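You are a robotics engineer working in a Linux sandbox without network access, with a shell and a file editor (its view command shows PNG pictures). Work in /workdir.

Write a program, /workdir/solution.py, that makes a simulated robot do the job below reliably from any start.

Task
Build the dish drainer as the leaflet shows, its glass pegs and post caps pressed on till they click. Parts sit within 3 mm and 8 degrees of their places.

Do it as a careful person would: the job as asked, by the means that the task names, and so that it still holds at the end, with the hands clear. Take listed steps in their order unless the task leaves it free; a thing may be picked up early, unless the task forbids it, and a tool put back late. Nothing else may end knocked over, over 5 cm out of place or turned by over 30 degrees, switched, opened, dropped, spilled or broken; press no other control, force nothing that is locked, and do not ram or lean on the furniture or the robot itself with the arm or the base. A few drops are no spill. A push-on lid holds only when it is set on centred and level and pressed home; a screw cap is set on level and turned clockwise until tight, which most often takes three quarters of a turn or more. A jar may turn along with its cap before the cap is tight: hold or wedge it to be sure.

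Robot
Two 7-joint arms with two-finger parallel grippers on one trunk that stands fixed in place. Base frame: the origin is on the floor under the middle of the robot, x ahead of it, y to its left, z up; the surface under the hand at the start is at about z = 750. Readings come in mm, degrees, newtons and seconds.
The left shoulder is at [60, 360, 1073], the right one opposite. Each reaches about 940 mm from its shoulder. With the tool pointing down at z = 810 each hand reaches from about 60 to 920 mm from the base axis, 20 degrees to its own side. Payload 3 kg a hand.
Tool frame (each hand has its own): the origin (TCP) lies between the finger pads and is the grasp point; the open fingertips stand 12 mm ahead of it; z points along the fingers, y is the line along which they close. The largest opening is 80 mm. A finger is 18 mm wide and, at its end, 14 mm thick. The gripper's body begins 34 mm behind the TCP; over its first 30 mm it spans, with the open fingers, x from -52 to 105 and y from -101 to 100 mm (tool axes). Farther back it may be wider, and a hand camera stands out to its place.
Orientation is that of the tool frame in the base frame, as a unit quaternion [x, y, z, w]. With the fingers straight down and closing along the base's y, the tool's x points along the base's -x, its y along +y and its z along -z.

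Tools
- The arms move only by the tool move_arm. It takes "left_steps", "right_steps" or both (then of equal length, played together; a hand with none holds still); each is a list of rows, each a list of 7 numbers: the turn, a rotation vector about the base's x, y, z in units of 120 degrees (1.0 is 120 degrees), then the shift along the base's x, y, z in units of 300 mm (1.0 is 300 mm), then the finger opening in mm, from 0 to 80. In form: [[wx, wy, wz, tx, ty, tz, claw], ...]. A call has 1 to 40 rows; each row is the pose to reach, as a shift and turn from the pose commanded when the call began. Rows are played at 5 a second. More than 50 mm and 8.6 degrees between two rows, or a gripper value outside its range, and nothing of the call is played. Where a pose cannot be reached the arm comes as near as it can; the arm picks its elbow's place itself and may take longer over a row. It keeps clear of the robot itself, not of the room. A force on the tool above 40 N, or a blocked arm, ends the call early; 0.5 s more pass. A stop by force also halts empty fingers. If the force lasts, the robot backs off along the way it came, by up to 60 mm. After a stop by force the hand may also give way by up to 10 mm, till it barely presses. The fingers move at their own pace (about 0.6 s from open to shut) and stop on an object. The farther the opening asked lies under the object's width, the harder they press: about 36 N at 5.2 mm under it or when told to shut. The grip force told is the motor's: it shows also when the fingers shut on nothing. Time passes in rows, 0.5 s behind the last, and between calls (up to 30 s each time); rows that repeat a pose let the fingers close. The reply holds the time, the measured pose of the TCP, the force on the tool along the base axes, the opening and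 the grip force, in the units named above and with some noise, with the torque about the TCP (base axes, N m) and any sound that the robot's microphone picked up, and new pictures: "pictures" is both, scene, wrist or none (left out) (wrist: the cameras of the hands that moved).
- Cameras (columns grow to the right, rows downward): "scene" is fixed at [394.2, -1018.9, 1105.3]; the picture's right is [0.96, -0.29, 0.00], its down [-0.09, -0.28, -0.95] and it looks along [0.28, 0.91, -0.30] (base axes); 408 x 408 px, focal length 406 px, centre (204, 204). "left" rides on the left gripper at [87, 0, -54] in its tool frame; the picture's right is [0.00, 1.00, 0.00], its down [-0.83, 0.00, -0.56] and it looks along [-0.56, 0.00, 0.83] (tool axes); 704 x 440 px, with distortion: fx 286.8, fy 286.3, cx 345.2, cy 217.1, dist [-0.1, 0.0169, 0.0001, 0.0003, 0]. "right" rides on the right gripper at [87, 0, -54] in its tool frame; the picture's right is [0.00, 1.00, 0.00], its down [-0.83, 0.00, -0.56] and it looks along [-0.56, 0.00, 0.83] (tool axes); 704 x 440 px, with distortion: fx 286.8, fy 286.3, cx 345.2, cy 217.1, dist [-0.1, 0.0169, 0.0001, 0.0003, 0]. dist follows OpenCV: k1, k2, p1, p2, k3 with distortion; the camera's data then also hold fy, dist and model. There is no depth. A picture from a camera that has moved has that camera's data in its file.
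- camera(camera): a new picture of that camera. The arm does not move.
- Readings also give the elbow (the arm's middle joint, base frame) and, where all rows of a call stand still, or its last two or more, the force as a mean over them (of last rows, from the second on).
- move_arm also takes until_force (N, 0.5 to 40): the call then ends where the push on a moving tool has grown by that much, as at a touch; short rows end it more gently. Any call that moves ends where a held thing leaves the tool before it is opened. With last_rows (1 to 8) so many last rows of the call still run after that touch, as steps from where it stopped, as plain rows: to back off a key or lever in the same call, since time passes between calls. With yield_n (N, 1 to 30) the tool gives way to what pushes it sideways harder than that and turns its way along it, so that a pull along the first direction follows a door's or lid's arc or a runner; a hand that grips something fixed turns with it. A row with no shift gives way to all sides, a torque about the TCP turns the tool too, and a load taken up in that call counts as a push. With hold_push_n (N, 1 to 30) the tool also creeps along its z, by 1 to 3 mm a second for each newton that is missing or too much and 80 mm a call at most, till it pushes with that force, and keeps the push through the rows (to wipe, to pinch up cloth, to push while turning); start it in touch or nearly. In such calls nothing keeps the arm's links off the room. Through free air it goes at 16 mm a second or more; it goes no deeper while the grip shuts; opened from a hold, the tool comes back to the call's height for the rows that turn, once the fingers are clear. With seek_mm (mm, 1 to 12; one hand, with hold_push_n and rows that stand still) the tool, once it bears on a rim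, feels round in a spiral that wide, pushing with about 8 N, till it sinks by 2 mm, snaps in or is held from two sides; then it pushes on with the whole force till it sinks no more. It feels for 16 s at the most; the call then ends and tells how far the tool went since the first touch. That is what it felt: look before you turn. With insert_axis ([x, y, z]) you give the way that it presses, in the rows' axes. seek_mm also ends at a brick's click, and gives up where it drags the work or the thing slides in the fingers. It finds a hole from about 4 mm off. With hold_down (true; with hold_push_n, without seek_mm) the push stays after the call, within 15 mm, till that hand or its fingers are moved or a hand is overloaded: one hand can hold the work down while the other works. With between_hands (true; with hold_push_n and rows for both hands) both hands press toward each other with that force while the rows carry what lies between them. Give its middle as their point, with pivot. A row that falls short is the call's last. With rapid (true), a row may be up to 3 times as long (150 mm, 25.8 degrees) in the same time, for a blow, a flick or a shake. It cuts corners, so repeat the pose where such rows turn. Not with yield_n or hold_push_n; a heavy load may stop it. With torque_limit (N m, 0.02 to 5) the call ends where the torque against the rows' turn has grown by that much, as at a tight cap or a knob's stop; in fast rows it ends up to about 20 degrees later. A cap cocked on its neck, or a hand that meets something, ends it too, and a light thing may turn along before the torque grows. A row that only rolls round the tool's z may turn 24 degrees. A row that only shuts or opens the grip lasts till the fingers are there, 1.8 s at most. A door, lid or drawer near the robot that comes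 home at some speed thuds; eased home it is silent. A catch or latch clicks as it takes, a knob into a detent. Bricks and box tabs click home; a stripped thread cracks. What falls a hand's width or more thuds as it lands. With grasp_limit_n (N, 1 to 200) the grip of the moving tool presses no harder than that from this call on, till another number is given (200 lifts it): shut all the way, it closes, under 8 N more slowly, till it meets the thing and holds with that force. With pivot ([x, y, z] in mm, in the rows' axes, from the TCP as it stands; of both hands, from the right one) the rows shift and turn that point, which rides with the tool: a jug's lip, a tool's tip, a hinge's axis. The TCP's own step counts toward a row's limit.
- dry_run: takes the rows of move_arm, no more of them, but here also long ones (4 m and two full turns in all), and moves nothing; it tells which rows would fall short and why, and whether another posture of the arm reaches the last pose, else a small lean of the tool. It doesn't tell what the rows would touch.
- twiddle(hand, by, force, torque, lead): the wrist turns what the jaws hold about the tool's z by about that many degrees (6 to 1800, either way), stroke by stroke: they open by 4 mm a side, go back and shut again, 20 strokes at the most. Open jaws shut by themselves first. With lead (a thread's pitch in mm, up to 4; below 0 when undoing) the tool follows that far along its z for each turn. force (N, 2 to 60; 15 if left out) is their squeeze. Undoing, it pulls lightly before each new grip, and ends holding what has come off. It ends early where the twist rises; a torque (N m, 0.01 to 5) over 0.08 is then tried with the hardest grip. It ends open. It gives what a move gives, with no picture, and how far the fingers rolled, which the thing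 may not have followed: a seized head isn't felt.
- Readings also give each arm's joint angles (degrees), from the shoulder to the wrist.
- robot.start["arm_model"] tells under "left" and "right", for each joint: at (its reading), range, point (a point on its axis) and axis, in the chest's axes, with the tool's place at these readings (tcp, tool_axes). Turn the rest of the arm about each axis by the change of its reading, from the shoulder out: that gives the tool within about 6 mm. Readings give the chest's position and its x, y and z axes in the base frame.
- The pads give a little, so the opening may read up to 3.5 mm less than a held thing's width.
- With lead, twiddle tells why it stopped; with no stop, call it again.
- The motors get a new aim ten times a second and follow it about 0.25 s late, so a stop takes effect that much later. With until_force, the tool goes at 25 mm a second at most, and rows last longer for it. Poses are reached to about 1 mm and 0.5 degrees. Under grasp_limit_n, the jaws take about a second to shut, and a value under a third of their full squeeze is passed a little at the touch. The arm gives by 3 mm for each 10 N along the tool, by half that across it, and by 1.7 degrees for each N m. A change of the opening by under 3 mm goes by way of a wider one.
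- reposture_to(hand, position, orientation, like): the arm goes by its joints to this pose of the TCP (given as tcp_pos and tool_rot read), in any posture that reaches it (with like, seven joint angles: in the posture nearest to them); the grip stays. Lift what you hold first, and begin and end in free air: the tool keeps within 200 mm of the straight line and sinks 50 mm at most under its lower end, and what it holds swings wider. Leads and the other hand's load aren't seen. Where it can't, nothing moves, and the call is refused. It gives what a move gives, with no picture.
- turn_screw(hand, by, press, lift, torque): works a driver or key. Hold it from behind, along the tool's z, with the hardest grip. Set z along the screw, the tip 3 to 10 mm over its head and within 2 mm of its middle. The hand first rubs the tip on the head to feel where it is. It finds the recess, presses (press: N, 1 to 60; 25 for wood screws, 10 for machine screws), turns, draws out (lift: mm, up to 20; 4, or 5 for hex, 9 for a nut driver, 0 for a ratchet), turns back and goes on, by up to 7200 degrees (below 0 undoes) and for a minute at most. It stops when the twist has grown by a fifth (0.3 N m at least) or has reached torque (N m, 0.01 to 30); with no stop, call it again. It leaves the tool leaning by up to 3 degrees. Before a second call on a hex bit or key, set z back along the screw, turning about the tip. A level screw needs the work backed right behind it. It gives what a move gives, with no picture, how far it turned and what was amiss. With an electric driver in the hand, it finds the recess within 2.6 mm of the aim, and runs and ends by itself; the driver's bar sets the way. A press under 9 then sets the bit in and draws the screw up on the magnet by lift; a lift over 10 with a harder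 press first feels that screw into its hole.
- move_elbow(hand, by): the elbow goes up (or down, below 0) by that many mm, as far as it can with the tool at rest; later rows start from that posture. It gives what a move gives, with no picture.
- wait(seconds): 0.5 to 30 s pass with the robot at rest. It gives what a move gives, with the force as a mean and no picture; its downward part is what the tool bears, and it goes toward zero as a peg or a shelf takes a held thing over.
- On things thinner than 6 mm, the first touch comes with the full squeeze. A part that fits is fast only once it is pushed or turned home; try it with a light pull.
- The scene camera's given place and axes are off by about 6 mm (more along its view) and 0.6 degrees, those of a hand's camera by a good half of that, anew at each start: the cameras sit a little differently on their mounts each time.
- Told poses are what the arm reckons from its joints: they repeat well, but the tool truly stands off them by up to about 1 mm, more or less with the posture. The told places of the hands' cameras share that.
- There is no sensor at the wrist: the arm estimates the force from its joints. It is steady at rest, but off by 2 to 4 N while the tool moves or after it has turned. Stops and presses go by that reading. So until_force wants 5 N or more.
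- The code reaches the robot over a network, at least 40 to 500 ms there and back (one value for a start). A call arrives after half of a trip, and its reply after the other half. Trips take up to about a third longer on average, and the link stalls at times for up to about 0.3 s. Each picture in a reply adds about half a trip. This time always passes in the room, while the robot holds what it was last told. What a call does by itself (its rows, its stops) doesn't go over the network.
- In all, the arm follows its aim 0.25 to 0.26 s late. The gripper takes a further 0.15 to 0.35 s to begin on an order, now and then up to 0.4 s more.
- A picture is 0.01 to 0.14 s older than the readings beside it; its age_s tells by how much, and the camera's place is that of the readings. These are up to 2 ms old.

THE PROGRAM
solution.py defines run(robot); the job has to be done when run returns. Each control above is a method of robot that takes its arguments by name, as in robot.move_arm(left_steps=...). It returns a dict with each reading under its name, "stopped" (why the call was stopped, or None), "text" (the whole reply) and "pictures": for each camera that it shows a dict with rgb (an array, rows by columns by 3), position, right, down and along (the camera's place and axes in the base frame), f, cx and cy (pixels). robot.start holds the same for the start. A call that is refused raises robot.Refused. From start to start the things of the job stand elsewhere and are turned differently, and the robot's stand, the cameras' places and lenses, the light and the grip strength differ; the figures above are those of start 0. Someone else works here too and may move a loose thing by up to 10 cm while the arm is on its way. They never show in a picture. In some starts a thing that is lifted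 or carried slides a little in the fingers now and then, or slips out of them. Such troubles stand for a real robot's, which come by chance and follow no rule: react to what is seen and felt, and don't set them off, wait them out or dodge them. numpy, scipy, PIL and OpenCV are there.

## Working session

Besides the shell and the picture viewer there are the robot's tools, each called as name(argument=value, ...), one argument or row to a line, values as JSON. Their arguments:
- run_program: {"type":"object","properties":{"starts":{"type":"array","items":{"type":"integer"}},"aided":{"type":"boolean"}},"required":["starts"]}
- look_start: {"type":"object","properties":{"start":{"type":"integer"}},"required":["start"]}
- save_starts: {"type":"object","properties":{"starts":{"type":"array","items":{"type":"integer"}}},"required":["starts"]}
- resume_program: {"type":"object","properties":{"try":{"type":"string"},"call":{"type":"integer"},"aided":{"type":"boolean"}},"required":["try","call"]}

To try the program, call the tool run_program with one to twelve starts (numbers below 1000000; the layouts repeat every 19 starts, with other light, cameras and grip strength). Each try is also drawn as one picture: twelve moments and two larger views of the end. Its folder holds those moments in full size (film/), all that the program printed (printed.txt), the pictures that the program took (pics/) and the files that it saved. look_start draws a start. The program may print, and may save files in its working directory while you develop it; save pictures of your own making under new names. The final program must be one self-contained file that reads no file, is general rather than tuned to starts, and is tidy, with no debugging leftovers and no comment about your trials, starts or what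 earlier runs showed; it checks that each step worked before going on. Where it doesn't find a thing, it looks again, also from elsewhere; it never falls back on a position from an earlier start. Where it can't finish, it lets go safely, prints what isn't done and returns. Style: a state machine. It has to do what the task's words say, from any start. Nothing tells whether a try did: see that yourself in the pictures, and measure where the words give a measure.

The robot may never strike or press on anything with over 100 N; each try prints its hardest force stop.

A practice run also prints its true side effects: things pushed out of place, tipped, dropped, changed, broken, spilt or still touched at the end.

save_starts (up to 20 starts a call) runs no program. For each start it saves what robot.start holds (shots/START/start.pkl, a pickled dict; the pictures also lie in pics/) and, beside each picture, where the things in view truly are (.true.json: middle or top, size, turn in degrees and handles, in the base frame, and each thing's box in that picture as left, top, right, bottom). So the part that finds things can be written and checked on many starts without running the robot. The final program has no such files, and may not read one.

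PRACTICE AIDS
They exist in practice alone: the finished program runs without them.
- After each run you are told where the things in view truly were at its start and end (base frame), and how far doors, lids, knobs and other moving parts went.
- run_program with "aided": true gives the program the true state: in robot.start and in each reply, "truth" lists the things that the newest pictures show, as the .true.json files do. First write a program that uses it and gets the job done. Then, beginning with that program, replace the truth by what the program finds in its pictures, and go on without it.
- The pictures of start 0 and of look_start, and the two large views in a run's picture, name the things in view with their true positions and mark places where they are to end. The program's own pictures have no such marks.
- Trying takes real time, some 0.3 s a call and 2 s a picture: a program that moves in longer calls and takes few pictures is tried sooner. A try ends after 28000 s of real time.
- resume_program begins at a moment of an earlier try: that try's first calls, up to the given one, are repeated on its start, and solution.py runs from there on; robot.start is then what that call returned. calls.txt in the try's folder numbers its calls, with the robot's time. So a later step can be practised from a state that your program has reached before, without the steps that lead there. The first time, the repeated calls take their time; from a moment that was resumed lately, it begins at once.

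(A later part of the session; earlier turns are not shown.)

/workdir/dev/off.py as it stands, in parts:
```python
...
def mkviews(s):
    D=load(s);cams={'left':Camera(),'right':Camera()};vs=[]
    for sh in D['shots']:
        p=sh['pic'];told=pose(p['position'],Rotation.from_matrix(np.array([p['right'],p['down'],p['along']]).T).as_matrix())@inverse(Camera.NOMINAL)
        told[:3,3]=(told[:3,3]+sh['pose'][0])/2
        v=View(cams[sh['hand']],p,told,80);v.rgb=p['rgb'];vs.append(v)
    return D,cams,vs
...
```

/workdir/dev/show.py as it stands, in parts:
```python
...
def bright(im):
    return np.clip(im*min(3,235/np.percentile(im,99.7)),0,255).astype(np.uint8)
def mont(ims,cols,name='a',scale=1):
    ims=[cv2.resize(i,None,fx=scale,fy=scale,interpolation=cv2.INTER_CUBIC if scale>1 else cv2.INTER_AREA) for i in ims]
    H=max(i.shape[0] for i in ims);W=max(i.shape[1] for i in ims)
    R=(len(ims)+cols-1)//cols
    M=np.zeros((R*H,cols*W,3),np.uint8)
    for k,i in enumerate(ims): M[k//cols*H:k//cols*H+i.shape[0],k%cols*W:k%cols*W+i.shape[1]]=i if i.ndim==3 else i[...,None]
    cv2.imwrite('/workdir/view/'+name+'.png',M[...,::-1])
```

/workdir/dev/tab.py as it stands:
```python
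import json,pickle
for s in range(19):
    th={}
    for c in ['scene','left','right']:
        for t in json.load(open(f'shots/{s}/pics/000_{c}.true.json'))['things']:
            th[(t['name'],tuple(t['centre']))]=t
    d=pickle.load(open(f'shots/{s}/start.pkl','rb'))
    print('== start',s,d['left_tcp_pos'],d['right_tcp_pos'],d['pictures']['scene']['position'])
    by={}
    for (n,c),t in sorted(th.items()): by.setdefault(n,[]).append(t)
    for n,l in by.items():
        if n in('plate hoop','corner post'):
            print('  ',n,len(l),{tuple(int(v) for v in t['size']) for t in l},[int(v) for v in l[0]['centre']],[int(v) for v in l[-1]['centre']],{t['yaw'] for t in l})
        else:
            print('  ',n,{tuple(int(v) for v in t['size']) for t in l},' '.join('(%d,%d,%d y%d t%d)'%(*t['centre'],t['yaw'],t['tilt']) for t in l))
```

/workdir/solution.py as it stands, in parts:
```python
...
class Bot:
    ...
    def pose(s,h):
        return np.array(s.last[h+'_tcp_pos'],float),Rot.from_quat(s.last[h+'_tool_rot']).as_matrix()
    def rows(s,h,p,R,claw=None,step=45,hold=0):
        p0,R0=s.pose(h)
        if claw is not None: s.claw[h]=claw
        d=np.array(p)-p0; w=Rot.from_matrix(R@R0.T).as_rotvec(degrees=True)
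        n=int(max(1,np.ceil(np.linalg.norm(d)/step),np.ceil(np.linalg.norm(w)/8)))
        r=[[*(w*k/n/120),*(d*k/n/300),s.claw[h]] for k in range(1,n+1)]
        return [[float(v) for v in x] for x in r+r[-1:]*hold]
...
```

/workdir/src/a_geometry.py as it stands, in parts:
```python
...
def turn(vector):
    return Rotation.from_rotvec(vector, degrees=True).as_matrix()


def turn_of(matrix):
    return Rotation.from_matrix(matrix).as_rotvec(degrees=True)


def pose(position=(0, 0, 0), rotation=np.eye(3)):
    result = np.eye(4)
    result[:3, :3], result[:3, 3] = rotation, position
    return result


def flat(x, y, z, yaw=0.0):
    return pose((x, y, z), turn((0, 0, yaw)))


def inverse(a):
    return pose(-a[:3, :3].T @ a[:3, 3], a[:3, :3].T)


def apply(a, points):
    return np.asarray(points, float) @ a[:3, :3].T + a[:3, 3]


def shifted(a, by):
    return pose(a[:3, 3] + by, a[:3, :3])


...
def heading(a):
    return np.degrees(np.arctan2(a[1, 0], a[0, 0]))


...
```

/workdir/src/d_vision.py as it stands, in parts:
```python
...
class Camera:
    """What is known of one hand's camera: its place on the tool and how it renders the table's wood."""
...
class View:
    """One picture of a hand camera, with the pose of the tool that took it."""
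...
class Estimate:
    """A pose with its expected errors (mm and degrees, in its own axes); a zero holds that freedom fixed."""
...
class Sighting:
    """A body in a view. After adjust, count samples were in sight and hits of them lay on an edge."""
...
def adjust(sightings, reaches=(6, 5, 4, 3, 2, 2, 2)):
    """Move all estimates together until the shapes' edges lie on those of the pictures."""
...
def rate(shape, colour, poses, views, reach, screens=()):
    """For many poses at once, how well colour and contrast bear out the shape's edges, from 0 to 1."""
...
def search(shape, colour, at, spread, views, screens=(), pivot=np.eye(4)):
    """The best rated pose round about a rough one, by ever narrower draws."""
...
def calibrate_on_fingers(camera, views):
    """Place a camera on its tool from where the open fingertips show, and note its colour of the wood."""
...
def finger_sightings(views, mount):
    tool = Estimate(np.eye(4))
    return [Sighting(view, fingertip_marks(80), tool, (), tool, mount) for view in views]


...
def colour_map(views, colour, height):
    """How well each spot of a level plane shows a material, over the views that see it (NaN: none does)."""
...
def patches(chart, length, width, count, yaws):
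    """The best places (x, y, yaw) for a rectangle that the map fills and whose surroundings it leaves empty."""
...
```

```bash
cd /workdir && cat solution.py; cat dev/lib0.py dev/show.py dev/mont.py; cd dev && python tab.py | head -60
```

```text
import numpy as np, cv2, pickle, time
from scipy.spatial.transform import Rotation as Rot
DOWN=np.diag([-1.,1,-1])
def rz(a): return Rot.from_euler('z',a,degrees=True).as_matrix()
def ry(a): return Rot.from_euler('y',a,degrees=True).as_matrix()
def rx(a): return Rot.from_euler('x',a,degrees=True).as_matrix()
def tool(yaw=0,pitch=0): return rz(yaw)@ry(pitch)@DOWN
class Bot:
    def __init__(s,robot):
        s.r=robot; s.last=robot.start; s.claw={'left':80,'right':80}; s.shots=[]
    def pose(s,h):
        return np.array(s.last[h+'_tcp_pos'],float),Rot.from_quat(s.last[h+'_tool_rot']).as_matrix()
    def rows(s,h,p,R,claw=None,step=45,hold=0):
        p0,R0=s.pose(h)
        if claw is not None: s.claw[h]=claw
        d=np.array(p)-p0; w=Rot.from_matrix(R@R0.T).as_rotvec(degrees=True)
        n=int(max(1,np.ceil(np.linalg.norm(d)/step),np.ceil(np.linalg.norm(w)/8)))
        r=[[*(w*k/n/120),*(d*k/n/300),s.claw[h]] for k in range(1,n+1)]
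        return [[float(v) for v in x] for x in r+r[-1:]*hold]
    def go(s,h,p,R=None,claw=None,step=45,hold=0,**kw):
        if R is None: R=s.pose(h)[1]
        s.last=s.r.move_arm(**{h+'_steps':s.rows(h,p,R,claw,step,hold)},**kw)
        p1,R1=s.pose(h); L=s.last
        if L['stopped']: print(h,'go',np.round(p,1),'err',np.round(p1-p,1),round(Rot.from_matrix(R@R1.T).magnitude()*57.3,2),'t',L['clock'],'F',L[h+'_force'],'w',L[h+'_gripper_width'],L[h+'_gripper_force'],'q',L[h+'_joint angles'],L['stopped'],[(k,v) for k,v in L.items() if k not in s.r.start])
        return L
    def snap(s,h,tag=''):
        o=s.r.camera(camera=h)
        s.shots.append(dict(tag=tag,hand=h,pic=o['pictures'][h],truth=o.get('truth'),pose=s.pose(h) if h!='scene' else None))
        cv2.imwrite('s%02d_%s.png'%(len(s.shots)-1,tag),o['pictures'][h]['rgb'][::-1,::-1,::-1])
        pickle.dump(s.shots,open('shots.pkl','wb'))
        return o
    def look(s,h,target,dist,yaw,elev,tag=''):
        R=tool(yaw,elev-56)
        along=R@np.array([-.56,0,.828]); cam=np.array(target)-along*dist
        s.go(h,cam-R@np.array([87,0,-54.]),R,hold=1)
        return s.snap(h,tag)
def view(b,h,cam,yaw,elev,tag):
    R=tool(yaw,elev-56)
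    o=b.go(h,np.array(cam)-R@np.array([87,0,-54.]),R,hold=2,pictures='wrist')
    b.shots.append(dict(tag=tag,hand=h,pic=o['pictures'][h],truth=o.get('truth'),pose=b.pose(h),q=o[h+'_joint angles']))
def aim(b,h,target,dist,yaw,elev,tag):
    R=tool(yaw,elev-56)
    view(b,h,np.array(target)-R@np.array([-.56,0,.828])*dist,yaw,elev,tag)
def run(robot):
    t0=time.time()
    b=Bot(robot)
    T={}
    for t in robot.start['truth']: T.setdefault(t['name'],[]).append(t)
    p,_=b.pose('left'); b.go('left',[p[0],300,p[2]])
    b.go('left',[400,300,1050])
    for x,y in [(470,-380),(660,-380),(660,-120),(470,-120)]: view(b,'right',[x,y,1070],0,78,'survey')
    c=np.array(T['drainer base'][0]['centre'])
    b.go('left',[300,380,1050])
    for yaw,el,d in [(0,80,280),(60,56,290),(-70,60,280),(-150,70,270)]: aim(b,'right',c,d,yaw,el,'base')
    b.go('right',[300,-380,1050],tool())
    for x,y in [(470,120),(660,120),(660,330),(470,330)]: view(b,'left',[x,y,1070],0,78,'survey')
    for yaw,el,d in [(0,80,280),(60,56,290),(-70,60,280),(-150,70,270)]: aim(b,'left',c,d,yaw,el,'base')
    b.go('left',[500,250,1020],tool())
    c=np.mean([t['centre'] for t in T['plate hoop']],0)
    aim(b,'left',c+[0,30,0],260,85,60,'tray')
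    aim(b,'left',c+[110,60,0],260,45,60,'tray')
    b.go('left',[500,250,1020],tool())
    for w in (50,25,0):
        b.claw['left']=w; b.go('left',[500,250,1020],tool(),hold=5); view(b,'left',[500,100,1070],0,56,'claw%d'%w)
    pickle.dump(dict(shots=b.shots,truth=robot.start['truth']),open('shots.pkl','wb'))
    pass
import numpy as np, cv2, pickle, time
from scipy.spatial.transform import Rotation as Rot
DOWN=np.diag([-1.,1,-1])
def rz(a): return Rot.from_euler('z',a,degrees=True).as_matrix()
def ry(a): return Rot.from_euler('y',a,degrees=True).as_matrix()
def rx(a): return Rot.from_euler('x',a,degrees=True).as_matrix()
def tool(yaw=0,pitch=0): return rz(yaw)@ry(pitch)@DOWN
class Bot:
    def __init__(s,robot):
        s.r=robot; s.last=robot.start; s.claw={'left':80,'right':80}; s.shots=[]
    def pose(s,h):
        return np.array(s.last[h+'_tcp_pos'],float),Rot.from_quat(s.last[h+'_tool_rot']).as_matrix()
    def rows(s,h,p,R,claw=None,step=45,hold=0):
        p0,R0=s.pose(h)
        if claw is not None: s.claw[h]=claw
        d=np.array(p)-p0; w=Rot.from_matrix(R@R0.T).as_rotvec(degrees=True)
        n=int(max(1,np.ceil(np.linalg.norm(d)/step),np.ceil(np.linalg.norm(w)/8)))
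        r=[[*(w*k/n/120),*(d*k/n/300),s.claw[h]] for k in range(1,n+1)]
        return [[float(v) for v in x] for x in r+r[-1:]*hold]
    def go(s,h,p,R=None,claw=None,step=45,hold=0,**kw):
        if R is None: R=s.pose(h)[1]
        s.last=s.r.move_arm(**{h+'_steps':s.rows(h,p,R,claw,step,hold)},**kw)
        p1,R1=s.pose(h); L=s.last
        print(h,'go',np.round(p,1),'err',np.round(p1-p,1),round(Rot.from_matrix(R@R1.T).magnitude()*57.3,2),'t',L['clock'],'F',L[h+'_force'],'w',L[h+'_gripper_width'],L[h+'_gripper_force'],'q',L[h+'_joint angles'],L['stopped'],[(k,v) for k,v in L.items() if k not in s.r.start])
        return L
    def snap(s,h,tag=''):
        o=s.r.camera(camera=h)
        s.shots.append(dict(tag=tag,hand=h,pic=o['pictures'][h],truth=o.get('truth'),pose=s.pose(h) if h!='scene' else None))
        cv2.imwrite('s%02d_%s.png'%(len(s.shots)-1,tag),o['pictures'][h]['rgb'][::-1,::-1,::-1])
        pickle.dump(s.shots,open('shots.pkl','wb'))
        return o
    def look(s,h,target,dist,yaw,elev,tag=''):
        R=tool(yaw,elev-56)
        along=R@np.array([-.56,0,.828]); cam=np.array(target)-along*dist
        s.go(h,cam-R@np.array([87,0,-54.]),R,hold=1)
        return s.snap(h,tag)
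import pickle,glob,cv2,numpy as np
def load(s,pat='00[45678]'):
    return pickle.load(open(sorted(glob.glob(f'/workdir/runs/{pat}_start{s}/shots.pkl'))[-1],'rb'))
def bright(im):
    return np.clip(im*min(3,235/np.percentile(im,99.7)),0,255).astype(np.uint8)
def mont(ims,cols,name='a',scale=1):
    ims=[cv2.resize(i,None,fx=scale,fy=scale,interpolation=cv2.INTER_CUBIC if scale>1 else cv2.INTER_AREA) for i in ims]
    H=max(i.shape[0] for i in ims);W=max(i.shape[1] for i in ims)
    R=(len(ims)+cols-1)//cols
    M=np.zeros((R*H,cols*W,3),np.uint8)
    for k,i in enumerate(ims): M[k//cols*H:k//cols*H+i.shape[0],k%cols*W:k%cols*W+i.shape[1]]=i if i.ndim==3 else i[...,None]
    cv2.imwrite('/workdir/view/'+name+'.png',M[...,::-1])
import sys,cv2,numpy as np
out,cols,scale=sys.argv[1],int(sys.argv[2]),float(sys.argv[3])
ims=[]
for f in sys.argv[4:]:
    crop=None
    if ':' in f: f,c=f.split(':'); crop=[int(v) for v in c.split(',')]
    im=cv2.imread(f)
    im=np.clip(im*min(3,235/np.percentile(im,99.7)),0,255).astype(np.uint8)
    if crop: im=im[crop[1]:crop[3],crop[0]:crop[2]]
    im=cv2.resize(im,None,fx=scale,fy=scale,interpolation=cv2.INTER_CUBIC if scale>1 else cv2.INTER_AREA)
    cv2.putText(im,f.split('/')[-1][:-4],(3,14),0,.5,(0,255,255),1)
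    ims.append(im)
H=max(i.shape[0] for i in ims);W=max(i.shape[1] for i in ims)
R=(len(ims)+cols-1)//cols
M=np.zeros((R*H,cols*W,3),np.uint8)
for k,i in enumerate(ims): M[k//cols*H:k//cols*H+i.shape[0],k%cols*W:k%cols*W+i.shape[1]]=i
cv2.imwrite('/workdir/view/'+out+'.png',M)Traceback (most recent call last):
  File "/workdir/dev/tab.py", line 5, in <module>
    for t in json.load(open(f'shots/{s}/pics/000_{c}.true.json'))['things']:
                       ~~~~^^^^^^^^^^^^^^^^^^^^^^^^^^^^^^^^^^^^^
FileNotFoundError: [Errno 2] No such file or directory: 'shots/0/pics/000_scene.true.json'
```

View /workdir/start0/pics/000_scene.png

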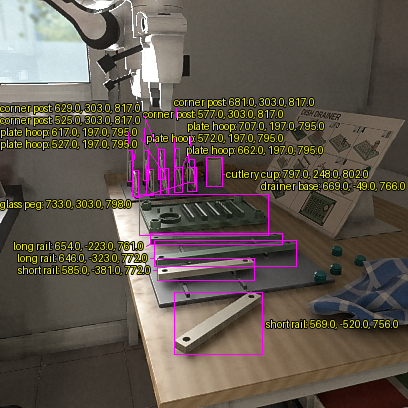

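View /workdir/runs/005_start0/film.png

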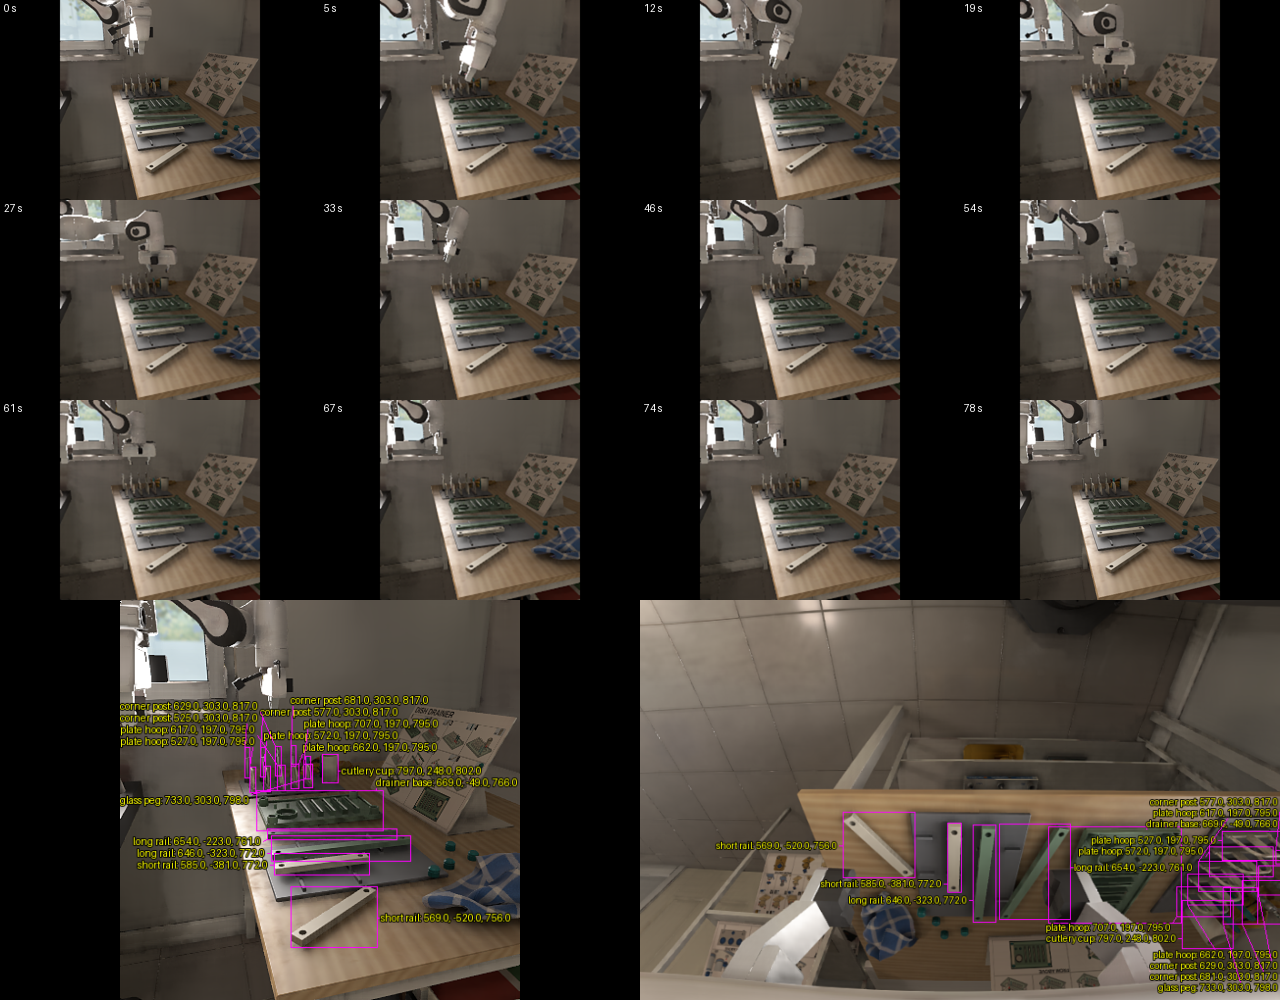

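```bash
cd /workdir && python dev/tab.py | cut -c1-260; cd dev; export OMP_NUM_THREADS=1; python -c "
from off import *
D,c,vs=mkviews(0)
mont([bright(v.rgb)[::-1,::-1] for v in (vs[1],vs[10],vs[16],vs[17])],2)"
```

```text
== start 0 [562.9, 192.9, 1015.8] [531.6, -263.2, 1060.0] [  394.2 -1018.9  1105.3]
   corner post 4 {(16, 16, 119)} [525, 303, 817] [681, 303, 817] {90.0}
   cutlery cup {(55, 55, 88)} (797,248,802 y-2 t0)
   drainer base {(300, 190, 32)} (669,-49,766 y179 t0)
   glass peg {(16, 16, 80)} (733,303,798 y90 t0)
   long rail {(290, 22, 12)} (646,-323,772 y-1 t0) (654,-223,761 y164 t6)
   plate hoop 5 {(6, 100, 74)} [527, 197, 795] [707, 197, 795] {0.0}
   short rail {(22, 178, 12)} (569,-520,756 y122 t0) (585,-381,772 y-91 t0)
== start 1 [511.8, 347.5, 1084.7] [647.8, -195.9, 1022.1] [  34.3 -661.8 1231.2]
   corner post 4 {(16, 16, 119)} [475, 403, 817] [631, 403, 817] {90.0}
   cutlery cup {(55, 55, 88)} (798,345,794 y-76 t0)
   drainer base {(300, 190, 32)} (633,56,766 y-165 t0)
   glass peg {(16, 16, 80)} (683,403,798 y90 t0)
   long rail {(290, 22, 12)} (424,-161,756 y91 t0) (601,-218,772 y-1 t0)
   plate hoop 5 {(6, 100, 74)} [477, 297, 795] [657, 297, 795] {0.0}
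   short rail {(22, 178, 12)} (488,-377,756 y80 t0) (540,-275,772 y-91 t0)
== start 2 [536.3, 230.6, 1071.6] [538.9, -201.7, 1082.8] [ 157.5 -832.2 1130.2]
   corner post 4 {(16, 16, 119)} [543, 346, 817] [699, 341, 817] {88.0}
   cutlery cup {(55, 55, 88)} (590,438,794 y158 t0)
   drainer base {(300, 190, 32)} (661,-20,766 y14 t0)
   glass peg {(16, 16, 80)} (751,339,798 y88 t0)
   long rail {(290, 22, 12)} (655,-263,772 y0 t0) (655,-211,772 y0 t0)
   plate hoop 5 {(6, 100, 74)} [542, 240, 795] [722, 234, 795] {-2.0}
   short rail {(22, 178, 12)} (536,-444,761 y132 t4) (595,-321,772 y-90 t0)
== start 3 [540.6, 266.7, 1088.3] [587.2, -188.4, 1014.0] [  250.3 -1228.1  1240.6]
   corner post 4 {(16, 16, 119)} [538, 340, 817] [693, 350, 817] {93.0}
   cutlery cup {(55, 55, 88)} (643,458,794 y-90 t0)
   drainer base {(300, 190, 32)} (692,0,766 y-170 t0)
   glass peg {(16, 16, 80)} (745,353,798 y93 t0)
   long rail {(290, 22, 12)} (655,-263,772 y0 t0) (655,-211,772 y0 t0)
   plate hoop 5 {(6, 100, 74)} [546, 234, 795] [726, 245, 795] {3.0}
   short rail {(22, 178, 12)} (546,-428,756 y-102 t0) (580,-310,772 y92 t0)
== start 4 [510.3, 204.5, 1088.4] [481.0, -267.0, 993.7] [  80.6 -906.2 1161.8]
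   corner post 4 {(16, 16, 119)} [447, 321, 817] [603, 325, 817] {91.0}
   cutlery cup {(55, 55, 88)} (434,450,794 y174 t0)
   drainer base {(300, 190, 32)} (561,-29,766 y169 t0)
   glass peg {(16, 16, 80)} (655,326,798 y91 t0)
   long rail {(290, 22, 12)} (538,-254,772 y-3 t0) (541,-202,772 y-3 t0)
   plate hoop 5 {(6, 100, 74)} [452, 215, 795] [632, 219, 795] {1.0}
   short rail {(22, 178, 12)} (473,-363,772 y-93 t0) (497,-473,756 y-133 t0)
== start 5 [486.1, 283.4, 1007.5] [405.9, -61.0, 1083.0] [  109.7 -1126.2  1232.2]
   corner post 4 {(16, 16, 119)} [443, 437, 817] [599, 437, 817] {90.0}
   cutlery cup {(55, 55, 88)} (518,599,794 y-10 t0)
   drainer base {(300, 190, 32)} (580,97,766 y-90 t0)
   glass peg {(16, 16, 80)} (651,437,798 y90 t0)
   long rail {(290, 22, 12)} (405,23,760 y-84 t2) (544,-158,772 y3 t0)
   plate hoop 5 {(6, 100, 74)} [446, 331, 795] [626, 331, 795] {0.0}
   short rail {(22, 178, 12)} (439,-350,756 y59 t0) (488,-219,772 y-87 t0)
== start 6 [565.0, 412.4, 1079.5] [515.6, -123.6, 1099.6] [  142.1 -1123.2  1301. ]
   corner post 4 {(16, 16, 119)} [525, 403, 817] [681, 403, 817] {90.0}
   cutlery cup {(55, 55, 88)} (539,108,794 y-85 t0)
   drainer base {(300, 190, 32)} (707,61,766 y-91 t0)
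   glass peg {(16, 16, 80)} (733,403,798 y90 t0)
   long rail {(290, 22, 12)} (655,-213,772 y0 t0) (655,-161,772 y0 t0)
   plate hoop 5 {(6, 100, 74)} [527, 297, 795] [707, 297, 795] {0.0}
   short rail {(22, 178, 12)} (595,-271,772 y-90 t0) (805,-311,764 y-62 t0)
== start 7 [570.0, 328.4, 1012.6] [645.8, -109.8, 1003.7] [ 117.5 -998.6 1434.2]
   corner post 4 {(16, 16, 119)} [491, 454, 817] [647, 446, 817] {87.0}
   cutlery cup {(55, 55, 88)} (782,215,794 y-23 t0)
   drainer base {(300, 190, 32)} (630,97,766 y-90 t0)
   glass peg {(16, 16, 80)} (699,443,798 y87 t0)
   long rail {(290, 22, 12)} (617,-163,772 y0 t0) (668,-98,772 y180 t0)
   plate hoop 5 {(6, 100, 74)} [488, 348, 795] [667, 338, 795] {-3.0}
   short rail {(22, 178, 12)} (534,-336,756 y101 t0) (557,-222,772 y-90 t0)
== start 8 [398.1, 339.1, 1074.6] [482.7, -48.1, 1027.3] [  118.4 -1047.4  1281.5]
   corner post 4 {(16, 16, 119)} [525, 503, 817] [681, 503, 817] {90.0}
   cutlery cup {(55, 55, 88)} (843,440,797 y-6 t11)
   drainer base {(300, 190, 32)} (673,157,766 y10 t0)
   glass peg {(16, 16, 80)} (733,503,798 y90 t0)
   long rail {(290, 22, 12)} (645,-119,772 y-1 t0) (646,-67,772 y-1 t0)
   plate hoop 5 {(6, 100, 74)} [527, 397, 795] [707, 397, 795] {0.0}
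   short rail {(22, 178, 12)} (526,-297,765 y6 t22) (692,-187,769 y77 t3)
== start 9 [377.3, 368.3, 1020.7] [660.8, -144.4, 1054.3] [  -24.1 -1056.8  1134.5]
   corner post 4 {(16, 16, 119)} [489, 439, 817] [644, 454, 817] {95.0}
   cutlery cup {(55, 55, 88)} (773,399,802 y-126 t0)
   drainer base {(300, 190, 32)} (577,111,766 y2 t0)
   glass peg {(16, 16, 80)} (696,459,798 y95 t0)
   long rail {(290, 22, 12)} (591,-97,772 y0 t0) (624,-166,772 y0 t0)
   plate hoop 5 {(6, 100, 74)} [501, 334, 795] [680, 351, 795] {5.0}
   short rail {(22, 178, 12)} (495,-348,756 y-74 t0) (545,-221,772 y-90 t0)
== start 10 [521.5, 247.8, 1006.8] [472.1, -278.5, 1008.7] [ 275.8 -985.8 1118.8]
   corner post 4 {(16, 16, 119)} [480, 315, 817] [636, 308, 817] {88.0}
   cutlery cup {(55, 55, 88)} (668,73,794 y15 t0)
   drainer base {(300, 190, 32)} (643,-80,766 y177 t0)
   glass peg {(16, 16, 80)} (688,306,798 y88 t0)
   long rail {(290, 22, 12)} (561,-230,761 y-3 t30) (605,-315,772 y-3 t0)
   plate hoop 5 {(6, 100, 74)} [478, 209, 795] [658, 201, 795] {-2.0}
   short rail {(22, 178, 12)} (542,-370,772 y-93 t0) (622,-415,770 y89 t4)
== start 11 [285.0, 714.5, 1093.7] [630.0, -135.3, 1076.7] [ 316.3 -841.8 1125.8]
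   corner post 4 {(16, 16, 119)} [532, 494, 817] [687, 496, 817] {91.0}
   cutlery cup {(55, 55, 88)} (868,360,794 y19 t55)
   drainer base {(300, 190, 32)} (683,147,766 y-89 t0)
   glass peg {(16, 16, 80)} (739,496,798 y91 t0)
   long rail {(290, 22, 12)} (655,-113,772 y0 t0) (655,-61,772 y0 t0)
   plate hoop 5 {(6, 100, 74)} [535, 388, 795] [715, 390, 795] {1.0}
   short rail {(22, 178, 12)} (559,-313,756 y-76 t0) (561,-178,772 y111 t0)
== start 12 [470.5, 387.3, 1097.3] [483.8, -35.6, 1001.7] [    9.5 -1090.   1151.5]
   corner post 4 {(16, 16, 119)} [497, 519, 817] [652, 502, 817] {84.0}
   cutlery cup {(55, 55, 88)} (600,630,776 y-18 t88)
   drainer base {(300, 190, 32)} (630,147,766 y-90 t0)
   glass peg {(16, 16, 80)} (704,496,798 y84 t0)
   long rail {(290, 22, 12)} (605,-61,772 y0 t0) (628,-113,772 y-4 t0)
   plate hoop 5 {(6, 100, 74)} [487, 413, 795] [666, 393, 795] {-6.0}
   short rail {(22, 178, 12)} (479,-245,764 y28 t0) (599,-308,761 y-159 t3)
== start 13 [607.8, 273.6, 1019.1] [581.1, -271.9, 1001.2] [ 104.7 -809.6 1151.2]
   corner post 4 {(16, 16, 119)} [496, 337, 817] [651, 349, 817] {95.0}
   cutlery cup {(55, 55, 88)} (477,88,794 y27 t0)
   drainer base {(300, 190, 32)} (649,-4,766 y-91 t0)
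   glass peg {(16, 16, 80)} (703,353,798 y95 t0)
   long rail {(290, 22, 12)} (553,-198,772 y-3 t0) (590,-262,772 y-3 t0)
   plate hoop 5 {(6, 100, 74)} [506, 231, 795] [686, 246, 795] {5.0}
   short rail {(22, 178, 12)} (493,-421,761 y62 t6) (526,-317,772 y-93 t0)
== start 14 [621.3, 294.0, 1008.7] [525.9, -106.6, 1056.1] [   2.1 -684.5 1313. ]
   corner post 4 {(16, 16, 119)} [533, 344, 817] [689, 343, 817] {90.0}
   cutlery cup {(55, 55, 88)} (570,474,794 y-31 t0)
   drainer base {(300, 190, 32)} (636,5,766 y90 t0)
   glass peg {(16, 16, 80)} (741,343,798 y90 t0)
   long rail {(290, 22, 12)} (634,-253,772 y-2 t0) (636,-201,772 y-2 t0)
   plate hoop 5 {(6, 100, 74)} [535, 238, 795] [715, 237, 795] {0.0}
   short rail {(22, 178, 12)} (577,-459,760 y22 t3) (615,-304,772 y-82 t0)
== start 15 [539.4, 319.9, 1025.2] [565.0, -141.1, 1011.8] [ 433.8 -997.1 1138.8]
   corner post 4 {(16, 16, 119)} [544, 362, 817] [699, 349, 817] {85.0}
   cutlery cup {(55, 55, 88)} (787,269,802 y90 t0)
   drainer base {(300, 190, 32)} (676,-11,766 y-94 t0)
   glass peg {(16, 16, 80)} (751,345,798 y85 t0)
   long rail {(290, 22, 12)} (586,-232,772 y7 t0) (640,-288,772 y0 t0)
   plate hoop 5 {(6, 100, 74)} [537, 256, 795] [716, 242, 795] {-5.0}
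   short rail {(22, 178, 12)} (526,-475,766 y-3 t6) (665,-389,770 y66 t4)
== start 16 [567.0, 394.5, 1041.2] [569.1, -215.7, 1027.1] [ 152.  -845.2 1143. ]
   corner post 4 {(16, 16, 119)} [525, 403, 817] [681, 403, 817] {90.0}
   cutlery cup {(55, 55, 88)} (796,287,802 y-143 t0)
   drainer base {(300, 190, 32)} (698,87,766 y-168 t0)
   glass peg {(16, 16, 80)} (733,403,798 y90 t0)
   long rail {(290, 22, 12)} (655,-161,772 y0 t0) (723,-212,772 y174 t0)
   plate hoop 5 {(6, 100, 74)} [527, 297, 795] [707, 297, 795] {0.0}
   short rail {(22, 178, 12)} (498,-277,764 y-177 t0) (563,-383,762 y-2 t4)
== start 17 [493.1, 309.5, 1023.2] [607.6, -242.7, 1080.0] [  23.5 -858.7 1083.5]
   corner post 4 {(16, 16, 119)} [380, 362, 817] [536, 366, 817] {91.0}
   cutlery cup {(55, 55, 88)} (671,170,794 y87 t0)
   drainer base {(300, 190, 32)} (534,-5,766 y1 t0)
   glass peg {(16, 16, 80)} (588,367,798 y91 t0)
   long rail {(290, 22, 12)} (524,-170,756 y-178 t0) (555,-261,772 y0 t0)
   plate hoop 5 {(6, 100, 74)} [385, 256, 795] [565, 260, 795] {1.0}
   short rail {(22, 178, 12)} (390,-331,772 y102 t10) (435,-434,756 y-99 t0)
== start 18 [442.4, 436.4, 1021.3] [529.6, -92.6, 1070.7] [ 267.5 -798.9 1142.6]
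   corner post 4 {(16, 16, 119)} [478, 488, 817] [634, 486, 817] {89.0}
   cutlery cup {(55, 55, 88)} (471,140,794 y143 t0)
   drainer base {(300, 190, 32)} (627,143,766 y-90 t0)
   glass peg {(16, 16, 80)} (686,486,798 y89 t0)
   long rail {(290, 22, 12)} (595,-109,772 y-4 t0) (598,-57,772 y-4 t0)
   plate hoop 5 {(6, 100, 74)} [479, 382, 795] [659, 380, 795] {-1.0}
   short rail {(22, 178, 12)} (531,-163,772 y-94 t0) (590,-314,764 y-170 t5)
```

View /workdir/view/a.png

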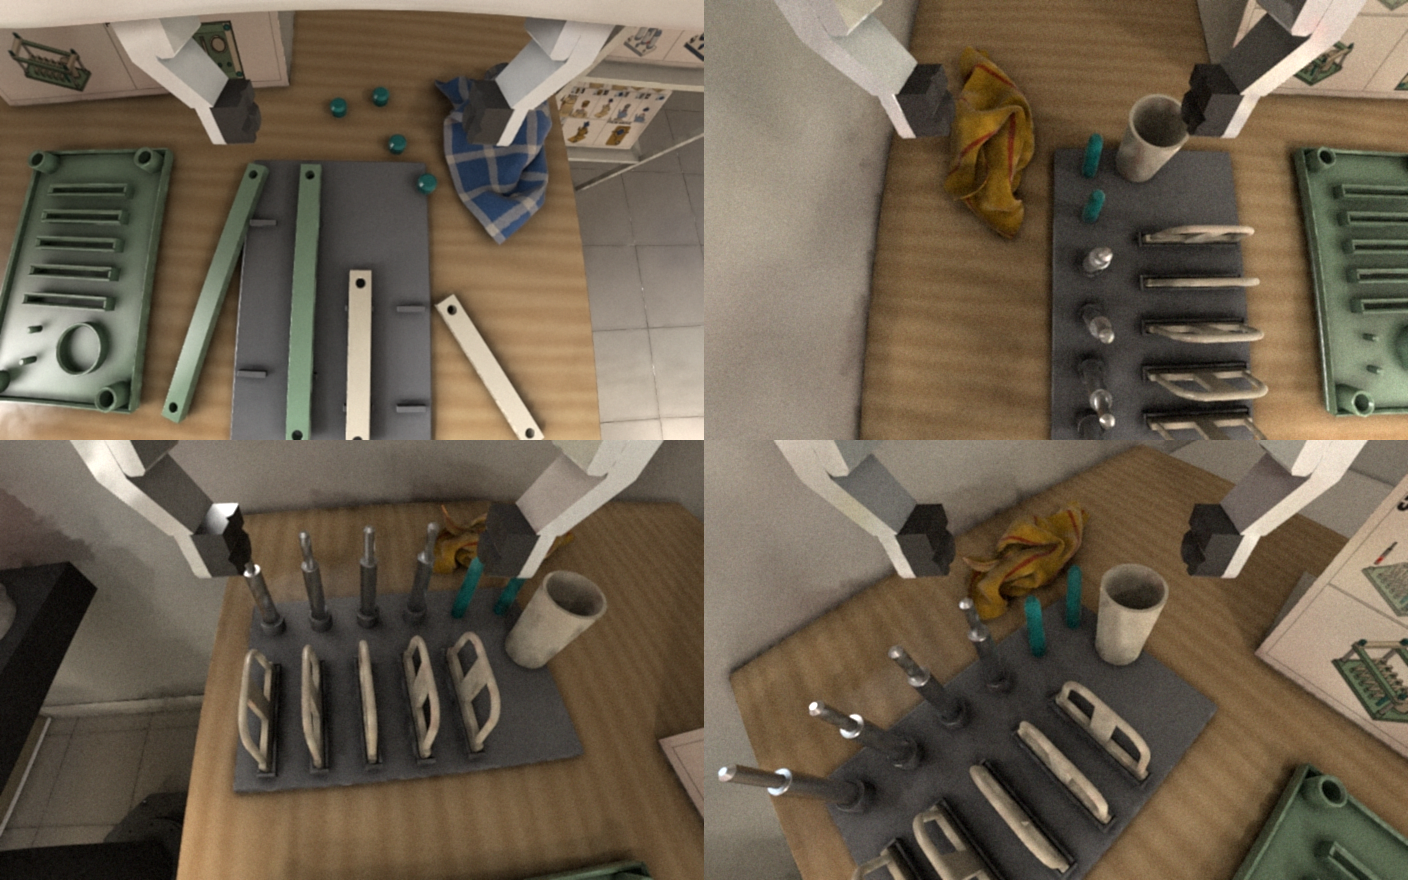

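```bash
cd /workdir && cp solution.py dev/survey.py && cat > dev/exp1.py <<'EOF'
import pickle
DOWN=np.diag([-1.,1,-1])
def tool(p,yaw=0,pitch=0): return pose(p,turn((0,0,yaw))@turn((0,pitch,0))@DOWN)
SH=[]
class Arm:
    def __init__(s,robot,side): s.r=robot;s.side=side;s.last=robot.start;s.claw=80;s.camera=Camera()
    @property
    def at(s): return pose(s.last[s.side+'_tcp_pos'],Rotation.from_quat(s.last[s.side+'_tool_rot']).as_matrix())
    def go(s,*ps,claw=None,step=45,hold=0,tag=None,**kw):
        if claw is not None:s.claw=claw
        a=s.at;rows=[];prev=a
        for p in ps or [a]:
            d=p[:3,3]-prev[:3,3];w=turn_of(p[:3,:3]@prev[:3,:3].T);n=int(max(1,np.ceil(np.linalg.norm(d)/step),np.ceil(np.linalg.norm(w)/8)))
            for k in range(1,n+1): rows.append([*turn_of(turn(w*k/n)@prev[:3,:3]@a[:3,:3].T)/120,*(prev[:3,3]+d*k/n-a[:3,3])/300,s.claw])
            prev=p
        rows+=rows[-1:]*hold
        L=s.last=s.r.move_arm(**{s.side+'_steps':np.array(rows).tolist()},**kw);h=s.side
        if tag or L['stopped']: print(tag,'t',L['clock'],'err',(s.at[:3,3]-prev[:3,3]).round(1),turn_of(s.at[:3,:3]@prev[:3,:3].T).round(1),'F',L[h+'_force'],'w',L[h+'_gripper_width'],L[h+'_gripper_force'],L['stopped'],[(k,v) for k,v in L.items() if k not in s.r.start and 'allow' not in k])
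        return L
    def look(s,*ps,name=''):
        L=s.go(*ps,hold=2,pictures='wrist');p=L['pictures'][s.side]
        told=pose(p['position'],Rotation.from_matrix(np.array([p['right'],p['down'],p['along']]).T).as_matrix())@inverse(Camera.NOMINAL)
        told[:3,3]=(told[:3,3]+s.at[:3,3])/2
        SH.append(dict(tag=name,hand=s.side,pic=p,tool=told,at=s.at,w=L[s.side+'_gripper_width'],truth=L.get('truth')))
        return View(s.camera,p,told,L[s.side+'_gripper_width'])
def cam(p,yaw,el):
    t=tool((0,0,0),yaw,el-56);return shifted(t,p-t[:3,:3]@Camera.NOMINAL[:3,3])
def aim(c,d,yaw,el):
    return cam(np.array(c)-d*turn((0,0,yaw))@turn((0,el,0))@[1,0,0],yaw,el)
def run(robot):
    try: run2(robot)
    finally: pickle.dump(dict(shots=SH,truth=robot.start['truth']),open('shots.pkl','wb'))
def run2(robot):
    np.set_printoptions(precision=2,suppress=True)
    L,R=Arm(robot,'left'),Arm(robot,'right');T={}
    for t in robot.start['truth']: T.setdefault(t['name'],[]).append(t)
    L.go(tool([400,300,1050]))
    rv=[R.look(cam([x,y,1070],0,78),name='survey') for x,y in [(470,-380),(660,-380),(660,-120),(470,-120)]]
    R.go(tool([300,-380,1050]))
    lv=[L.look(cam([x,y,1070],0,78),name='survey') for x,y in [(470,120),(660,120),(660,330),(470,330)]]
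    calibrate_on_fingers(R.camera,rv);calibrate_on_fingers(L.camera,lv);sv=rv+lv
    x,y,a=patches(colour_map(sv,'green',762),300,190,1,range(0,180,3))[0]
    c=[search(BASE,None,flat(x,y,750,a+k),(4,4,0,0,0,1.5),sv[2:6]) for k in(0,180)];at=c[rate(BASE,None,c,sv,2).argmax()]
    body=Estimate(at,(5,5,.3,0,0,2));mounts={c:Estimate(c.mount,(2,2,2,.3,.3,.3)) for c in (L.camera,R.camera)}
    adjust([Sighting(v,BASE,body,mount=mounts[v.camera]) for v in sv]+finger_sightings(rv,mounts[R.camera])+finger_sightings(lv,mounts[L.camera]))
    for c in mounts:c.mount=mounts[c].at
    B=body.at;by=heading(B)
    def near(a,b,m=180): return b+(a-b+m/2)%m-m/2
    def do(A,W,kind,p,yaw,gz,op,place,yaw2,rel,wy,hold=None):
        print('==',kind.name,np.round(p,1))
        g=tool(np.add(p,[0,0,gz]),yaw);hi=lambda t:pose([*t[:2,3],1000],t[:3,:3])
        A.go(hi(A.at),hi(g),claw=op);A.look(shifted(g,[0,0,70]),name='pre '+kind.name);A.go(g,step=20);A.go(g,tag='at')
        A.go(claw=0,hold=1,tag='grip');A.go(shifted(g,[0,0,40]),step=10,tag='lift');A.go(hi(g))
        t=tool(apply(B@place,[0,0,gz]),yaw2);A.go(hi(t));h=shifted(t,[0,0,kind.depth+6]);A.go(h);A.go(h);A.look(h,name='own '+kind.name)
        W.go(hi(W.at));w=aim(apply(B@place,[0,0,30]),330,wy,32);W.look(hi(w),w,name='other '+kind.name)
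        A.go(shifted(t,[0,0,-3]),step=4,until_force=8,tag='down')
        if A.at[2,3]-t[2,3]>4: A.go(hold=3,hold_push_n=15,seek_mm=5,tag='seek');print('  left',A.at[:3,3]-t[:3,3])
        if kind.clicks:
            for f in (10,20,30):
                o=A.go(hold=6,hold_push_n=f,tag='press%d'%f);print('  left',A.at[:3,3]-t[:3,3])
                if 'click' in o['text']: print(o['text']);break
        A.go(claw=rel,hold=2,tag='open');A.go(shifted(A.at,[0,0,50]),step=15);A.look(name='after '+kind.name);W.look(name='seen '+kind.name);A.go(hi(A.at))
        W.go(hi(W.at),tool([450,330 if W is L else -330,1000],wy/2))
    foot=lambda t:np.array(t['centre'])-[0,0,t['size'][2]/2]
    for t,pl in zip(sorted(T['plate hoop'],key=lambda t:t['centre'][0]),STEPS[0][1]): do(L,R,HOOP,foot(t),90+t['yaw'],58,28,pl,near(by+90,60),13,45)
    p=foot(T['glass peg'][0])
    posts=sorted(T['corner post'],key=lambda t:t['centre'][0]);d=(foot(posts[3])-foot(posts[0]))/3
    for q,pl in zip((p+d,p),STEPS[1][1]): 
        if q is p: break
        do(L,R,PEG,q,45,66,36,pl,near(by,0),26,45)
    do(L,R,CUP,foot(T['cutlery cup'][0]),0,76,80,STEPS[2][1][0],near(by+90,60),70,45)
    for t,pl in zip(posts,STEPS[3][1]): do(L,R,POST,foot(t),0,101,40,pl,0,30,60)
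    L.go(tool([450,330,1000],-30))
    for kind,(_,pls) in ((LONG_RAIL,STEPS[4]),(SHORT_RAIL,STEPS[5])):
        for t,pl in zip(T[kind.name],pls):
            a=near(t['yaw']+(kind is SHORT_RAIL)*90,0);at=flat(*foot(t),a)
            at=search(kind.shape,kind.colour,at,(3,3,3,5,3,2),rv);at,q=fit(kind.shape,at,(3,3,3,5,3,2),rv);print(q,t)
            do(R,L,kind,at[:3,3],heading(at),12,40,pl,near(by+heading(pl),30),36,-60)
    for (x,y,_),pl in zip(patches(colour_map(sv,'teal',762),20,20,4,[0]),STEPS[6][1]):
        at=search(CAP.shape,'teal',flat(x,y,752),(4,4,3,0,0,0),rv);at,q=fit(CAP.shape,at,(3,3,3,0,0,0),rv);print(q)
        do(R,L,CAP,at[:3,3],0,12,40,pl,0,36,-60)
EOF
cat src/[a-d]_*.py dev/exp1.py > solution.py
```

```text
(no output)
```

run_program(
  starts=[4],
  aided=true,
)

```text
start 4: the program ran to its end; ended at 931 s after 419 calls; force stops 8, the hardest at 54 N; side effects: drainer post0 on the floor; picture: runs/006_start4/film.png
truly, at the start (base frame, mm): drainer base middle [561.0, -29.0, 766.0], turned 169.0 degrees; plate hoop middle [452.0, 215.0, 795.0], turned 1.0 degrees; plate hoop middle [497.0, 216.0, 795.0], turned 1.0 degrees; plate hoop middle [542.0, 217.0, 795.0], turned 1.0 degrees; plate hoop middle [587.0, 218.0, 795.0], turned 1.0 degrees; plate hoop middle [632.0, 219.0, 795.0], turned 1.0 degrees; cutlery cup middle [434.0, 450.0, 794.0], turned 174.0 degrees; corner post middle [447.0, 321.0, 817.0], turned 91.0 degrees; corner post middle [499.0, 322.0, 817.0], turned 91.0 degrees; corner post middle [551.0, 323.0, 817.0], turned 91.0 degrees; corner post middle [603.0, 325.0, 817.0], turned 91.0 degrees; long rail middle [541.0, -202.0, 772.0], turned -3.0 degrees; short rail middle [497.0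, -473.0, 756.0], turned -133.0 degrees; long rail middle [538.0, -254.0, 772.0], turned -3.0 degrees; short rail middle [473.0, -363.0, 772.0], turned -93.0 degrees; glass peg middle [655.0, 326.0, 798.0], turned 91.0 degrees
truly, at the end (base frame, mm): drainer base middle [553.0, -28.0, 766.0], turned 169.0 degrees; plate hoop middle [645.0, -47.0, 797.0], turned -11.0 degrees; plate hoop middle [612.0, -39.0, 797.0], turned -11.0 degrees; plate hoop middle [591.0, -36.0, 797.0], turned -11.0 degrees; plate hoop middle [560.0, -27.0, 797.0], turned -11.0 degrees; plate hoop middle [526.0, -22.0, 797.0], turned -11.0 degrees; cutlery cup middle [434.0, 450.0, 794.0], turned 174.0 degrees; corner post middle [438.0, 75.0, 820.0], turned 88.0 degrees; corner post middle [697.0, 21.0, 819.0], turned 101.0 degrees; corner post middle [664.0, -129.0, 820.0], turned 107.0 degrees; long rail middle [567.0, 49.0, 851.0], turned -12.0 degrees; short rail middle [783.0, -54.0, 756.0], turned 22.0 degrees; long rail middle [535.0, -144.0, 818.0], turned 7.0 degrees; short rail middle [431.0, 3.0, 823.0], turned -10.0 degrees; glass peg middle [655.0, 326.0, 798.0], turned 91.0 degrees; glass peg middle [503.0, 24.0, 800.0], turned 36.0 degrees
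0.46]), ('right_mean force', [10.9, 0.29, 22.78]), ('hardest press of base, trunk or arm so far', '53 N'), ('stops so far', '9, the hardest at 54 N')]
  left [  6.13  -0.64 -10.23]
open t 877.9 err [ 2.6 -1.4 -0.3] [-0.  -0.2 -0.1] F [-0.3, -0.5, 0.6] w 36.4 0.0 None [('left_mean force', [-1.67, 1.13, -0.66]), ('right_mean force', [0.37, -0.38, 0.84]), ('hardest press of base, trunk or arm so far', '53 N'), ('stops so far', '9, the hardest at 54 N')]
0.953125
== post cap [ 725.3 -320.9  750.7]
at t 894.1 err [-0.2  0.6 -0.1] [ 0.2 -0.3  0. ] F [-0.8, -1.5, 1.3] w 40.4 0.2 None [('hardest press of base, trunk or arm so far', '53 N'), ('stops so far', '9, the hardest at 54 N')]
grip t 896.0 err [-0.1  0.1  0.1] [0. 0. 0.] F [-0.7, -1.3, 1.0] w 19.6 44.2 None [('left_mean force', [-0.52, 0.98, 0.44]), ('right_mean force', [-0.8, -1.48, 1.11]), ('hardest press of base, trunk or arm so far', '53 N'), ('stops so far', '9, the hardest at 54 N')]
lift t 897.8 err [ 0.5 -0.9 -0. ] [0.1 0.3 0. ] F [-0.2, -2.0, -0.4] w 19.6 43.6 None [('hardest press of base, trunk or arm so far', '53 N'), ('stops so far', '9, the hardest at 54 N')]
down t 911.4 err [ 0.1 -0.6  0.2] [ 0.2 -0.2  0.3] F [1.2, 0.4, 0.6] w 19.6 44.2 None [('hardest press of base, trunk or arm so far', '53 N'), ('stops so far', '9, the hardest at 54 N')]
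press10 t 913.7 err [ 0.2  0.8 -5.9] [ 0.1 -0.1  0.1] F [2.0, 0.4, 10.1] w 19.6 43.7 None [('left_mean force', [-2.12, 1.81, 0.63]), ('right_mean force', [1.86, 0.46, 7.13]), ('hardest press of base, trunk or arm so far', '53 N'), ('stops so far', '9, the hardest at 54 N')]
  left [ 0.25  0.22 -8.73]
press20 t 915.9 err [ 1.9  0.5 -0.6] [ 0.1 -0.3 -0. ] F [2.2, 0.7, 19.7] w 19.6 44.0 None [('left_mean force', [-1.51, 1.83, -0.03]), ('right_mean force', [2.08, 0.71, 18.01]), ('hardest press of base, trunk or arm so far', '53 N'), ('stops so far', '9, the hardest at 54 N')]
  left [ 2.15  0.72 -9.33]
press30 t 918.1 err [ 2.3  0.4 -0.8] [ 0.  -0.2 -0. ] F [3.0, 0.6, 30.3] w 19.6 44.4 None [('left_mean force', [-1.97, 1.8, -0.43]), ('right_mean force', [2.71, 0.91, 28.56]), ('hardest press of base, trunk or arm so far', '53 N'), ('stops so far', '9, the hardest at 54 N')]
  left [  4.45   1.12 -10.13]
open t 921.5 err [0.5 0.4 0.7] [0. 0. 0.] F [1.0, 0.5, 0.3] w 35.6 0.1 None [('left_mean force', [-2.57, 2.22, -0.6]), ('right_mean force', [0.78, 0.38, 1.73]), ('hardest press of base, trunk or arm so far', '53 N'), ('stops so far', '9, the hardest at 54 N')]
```

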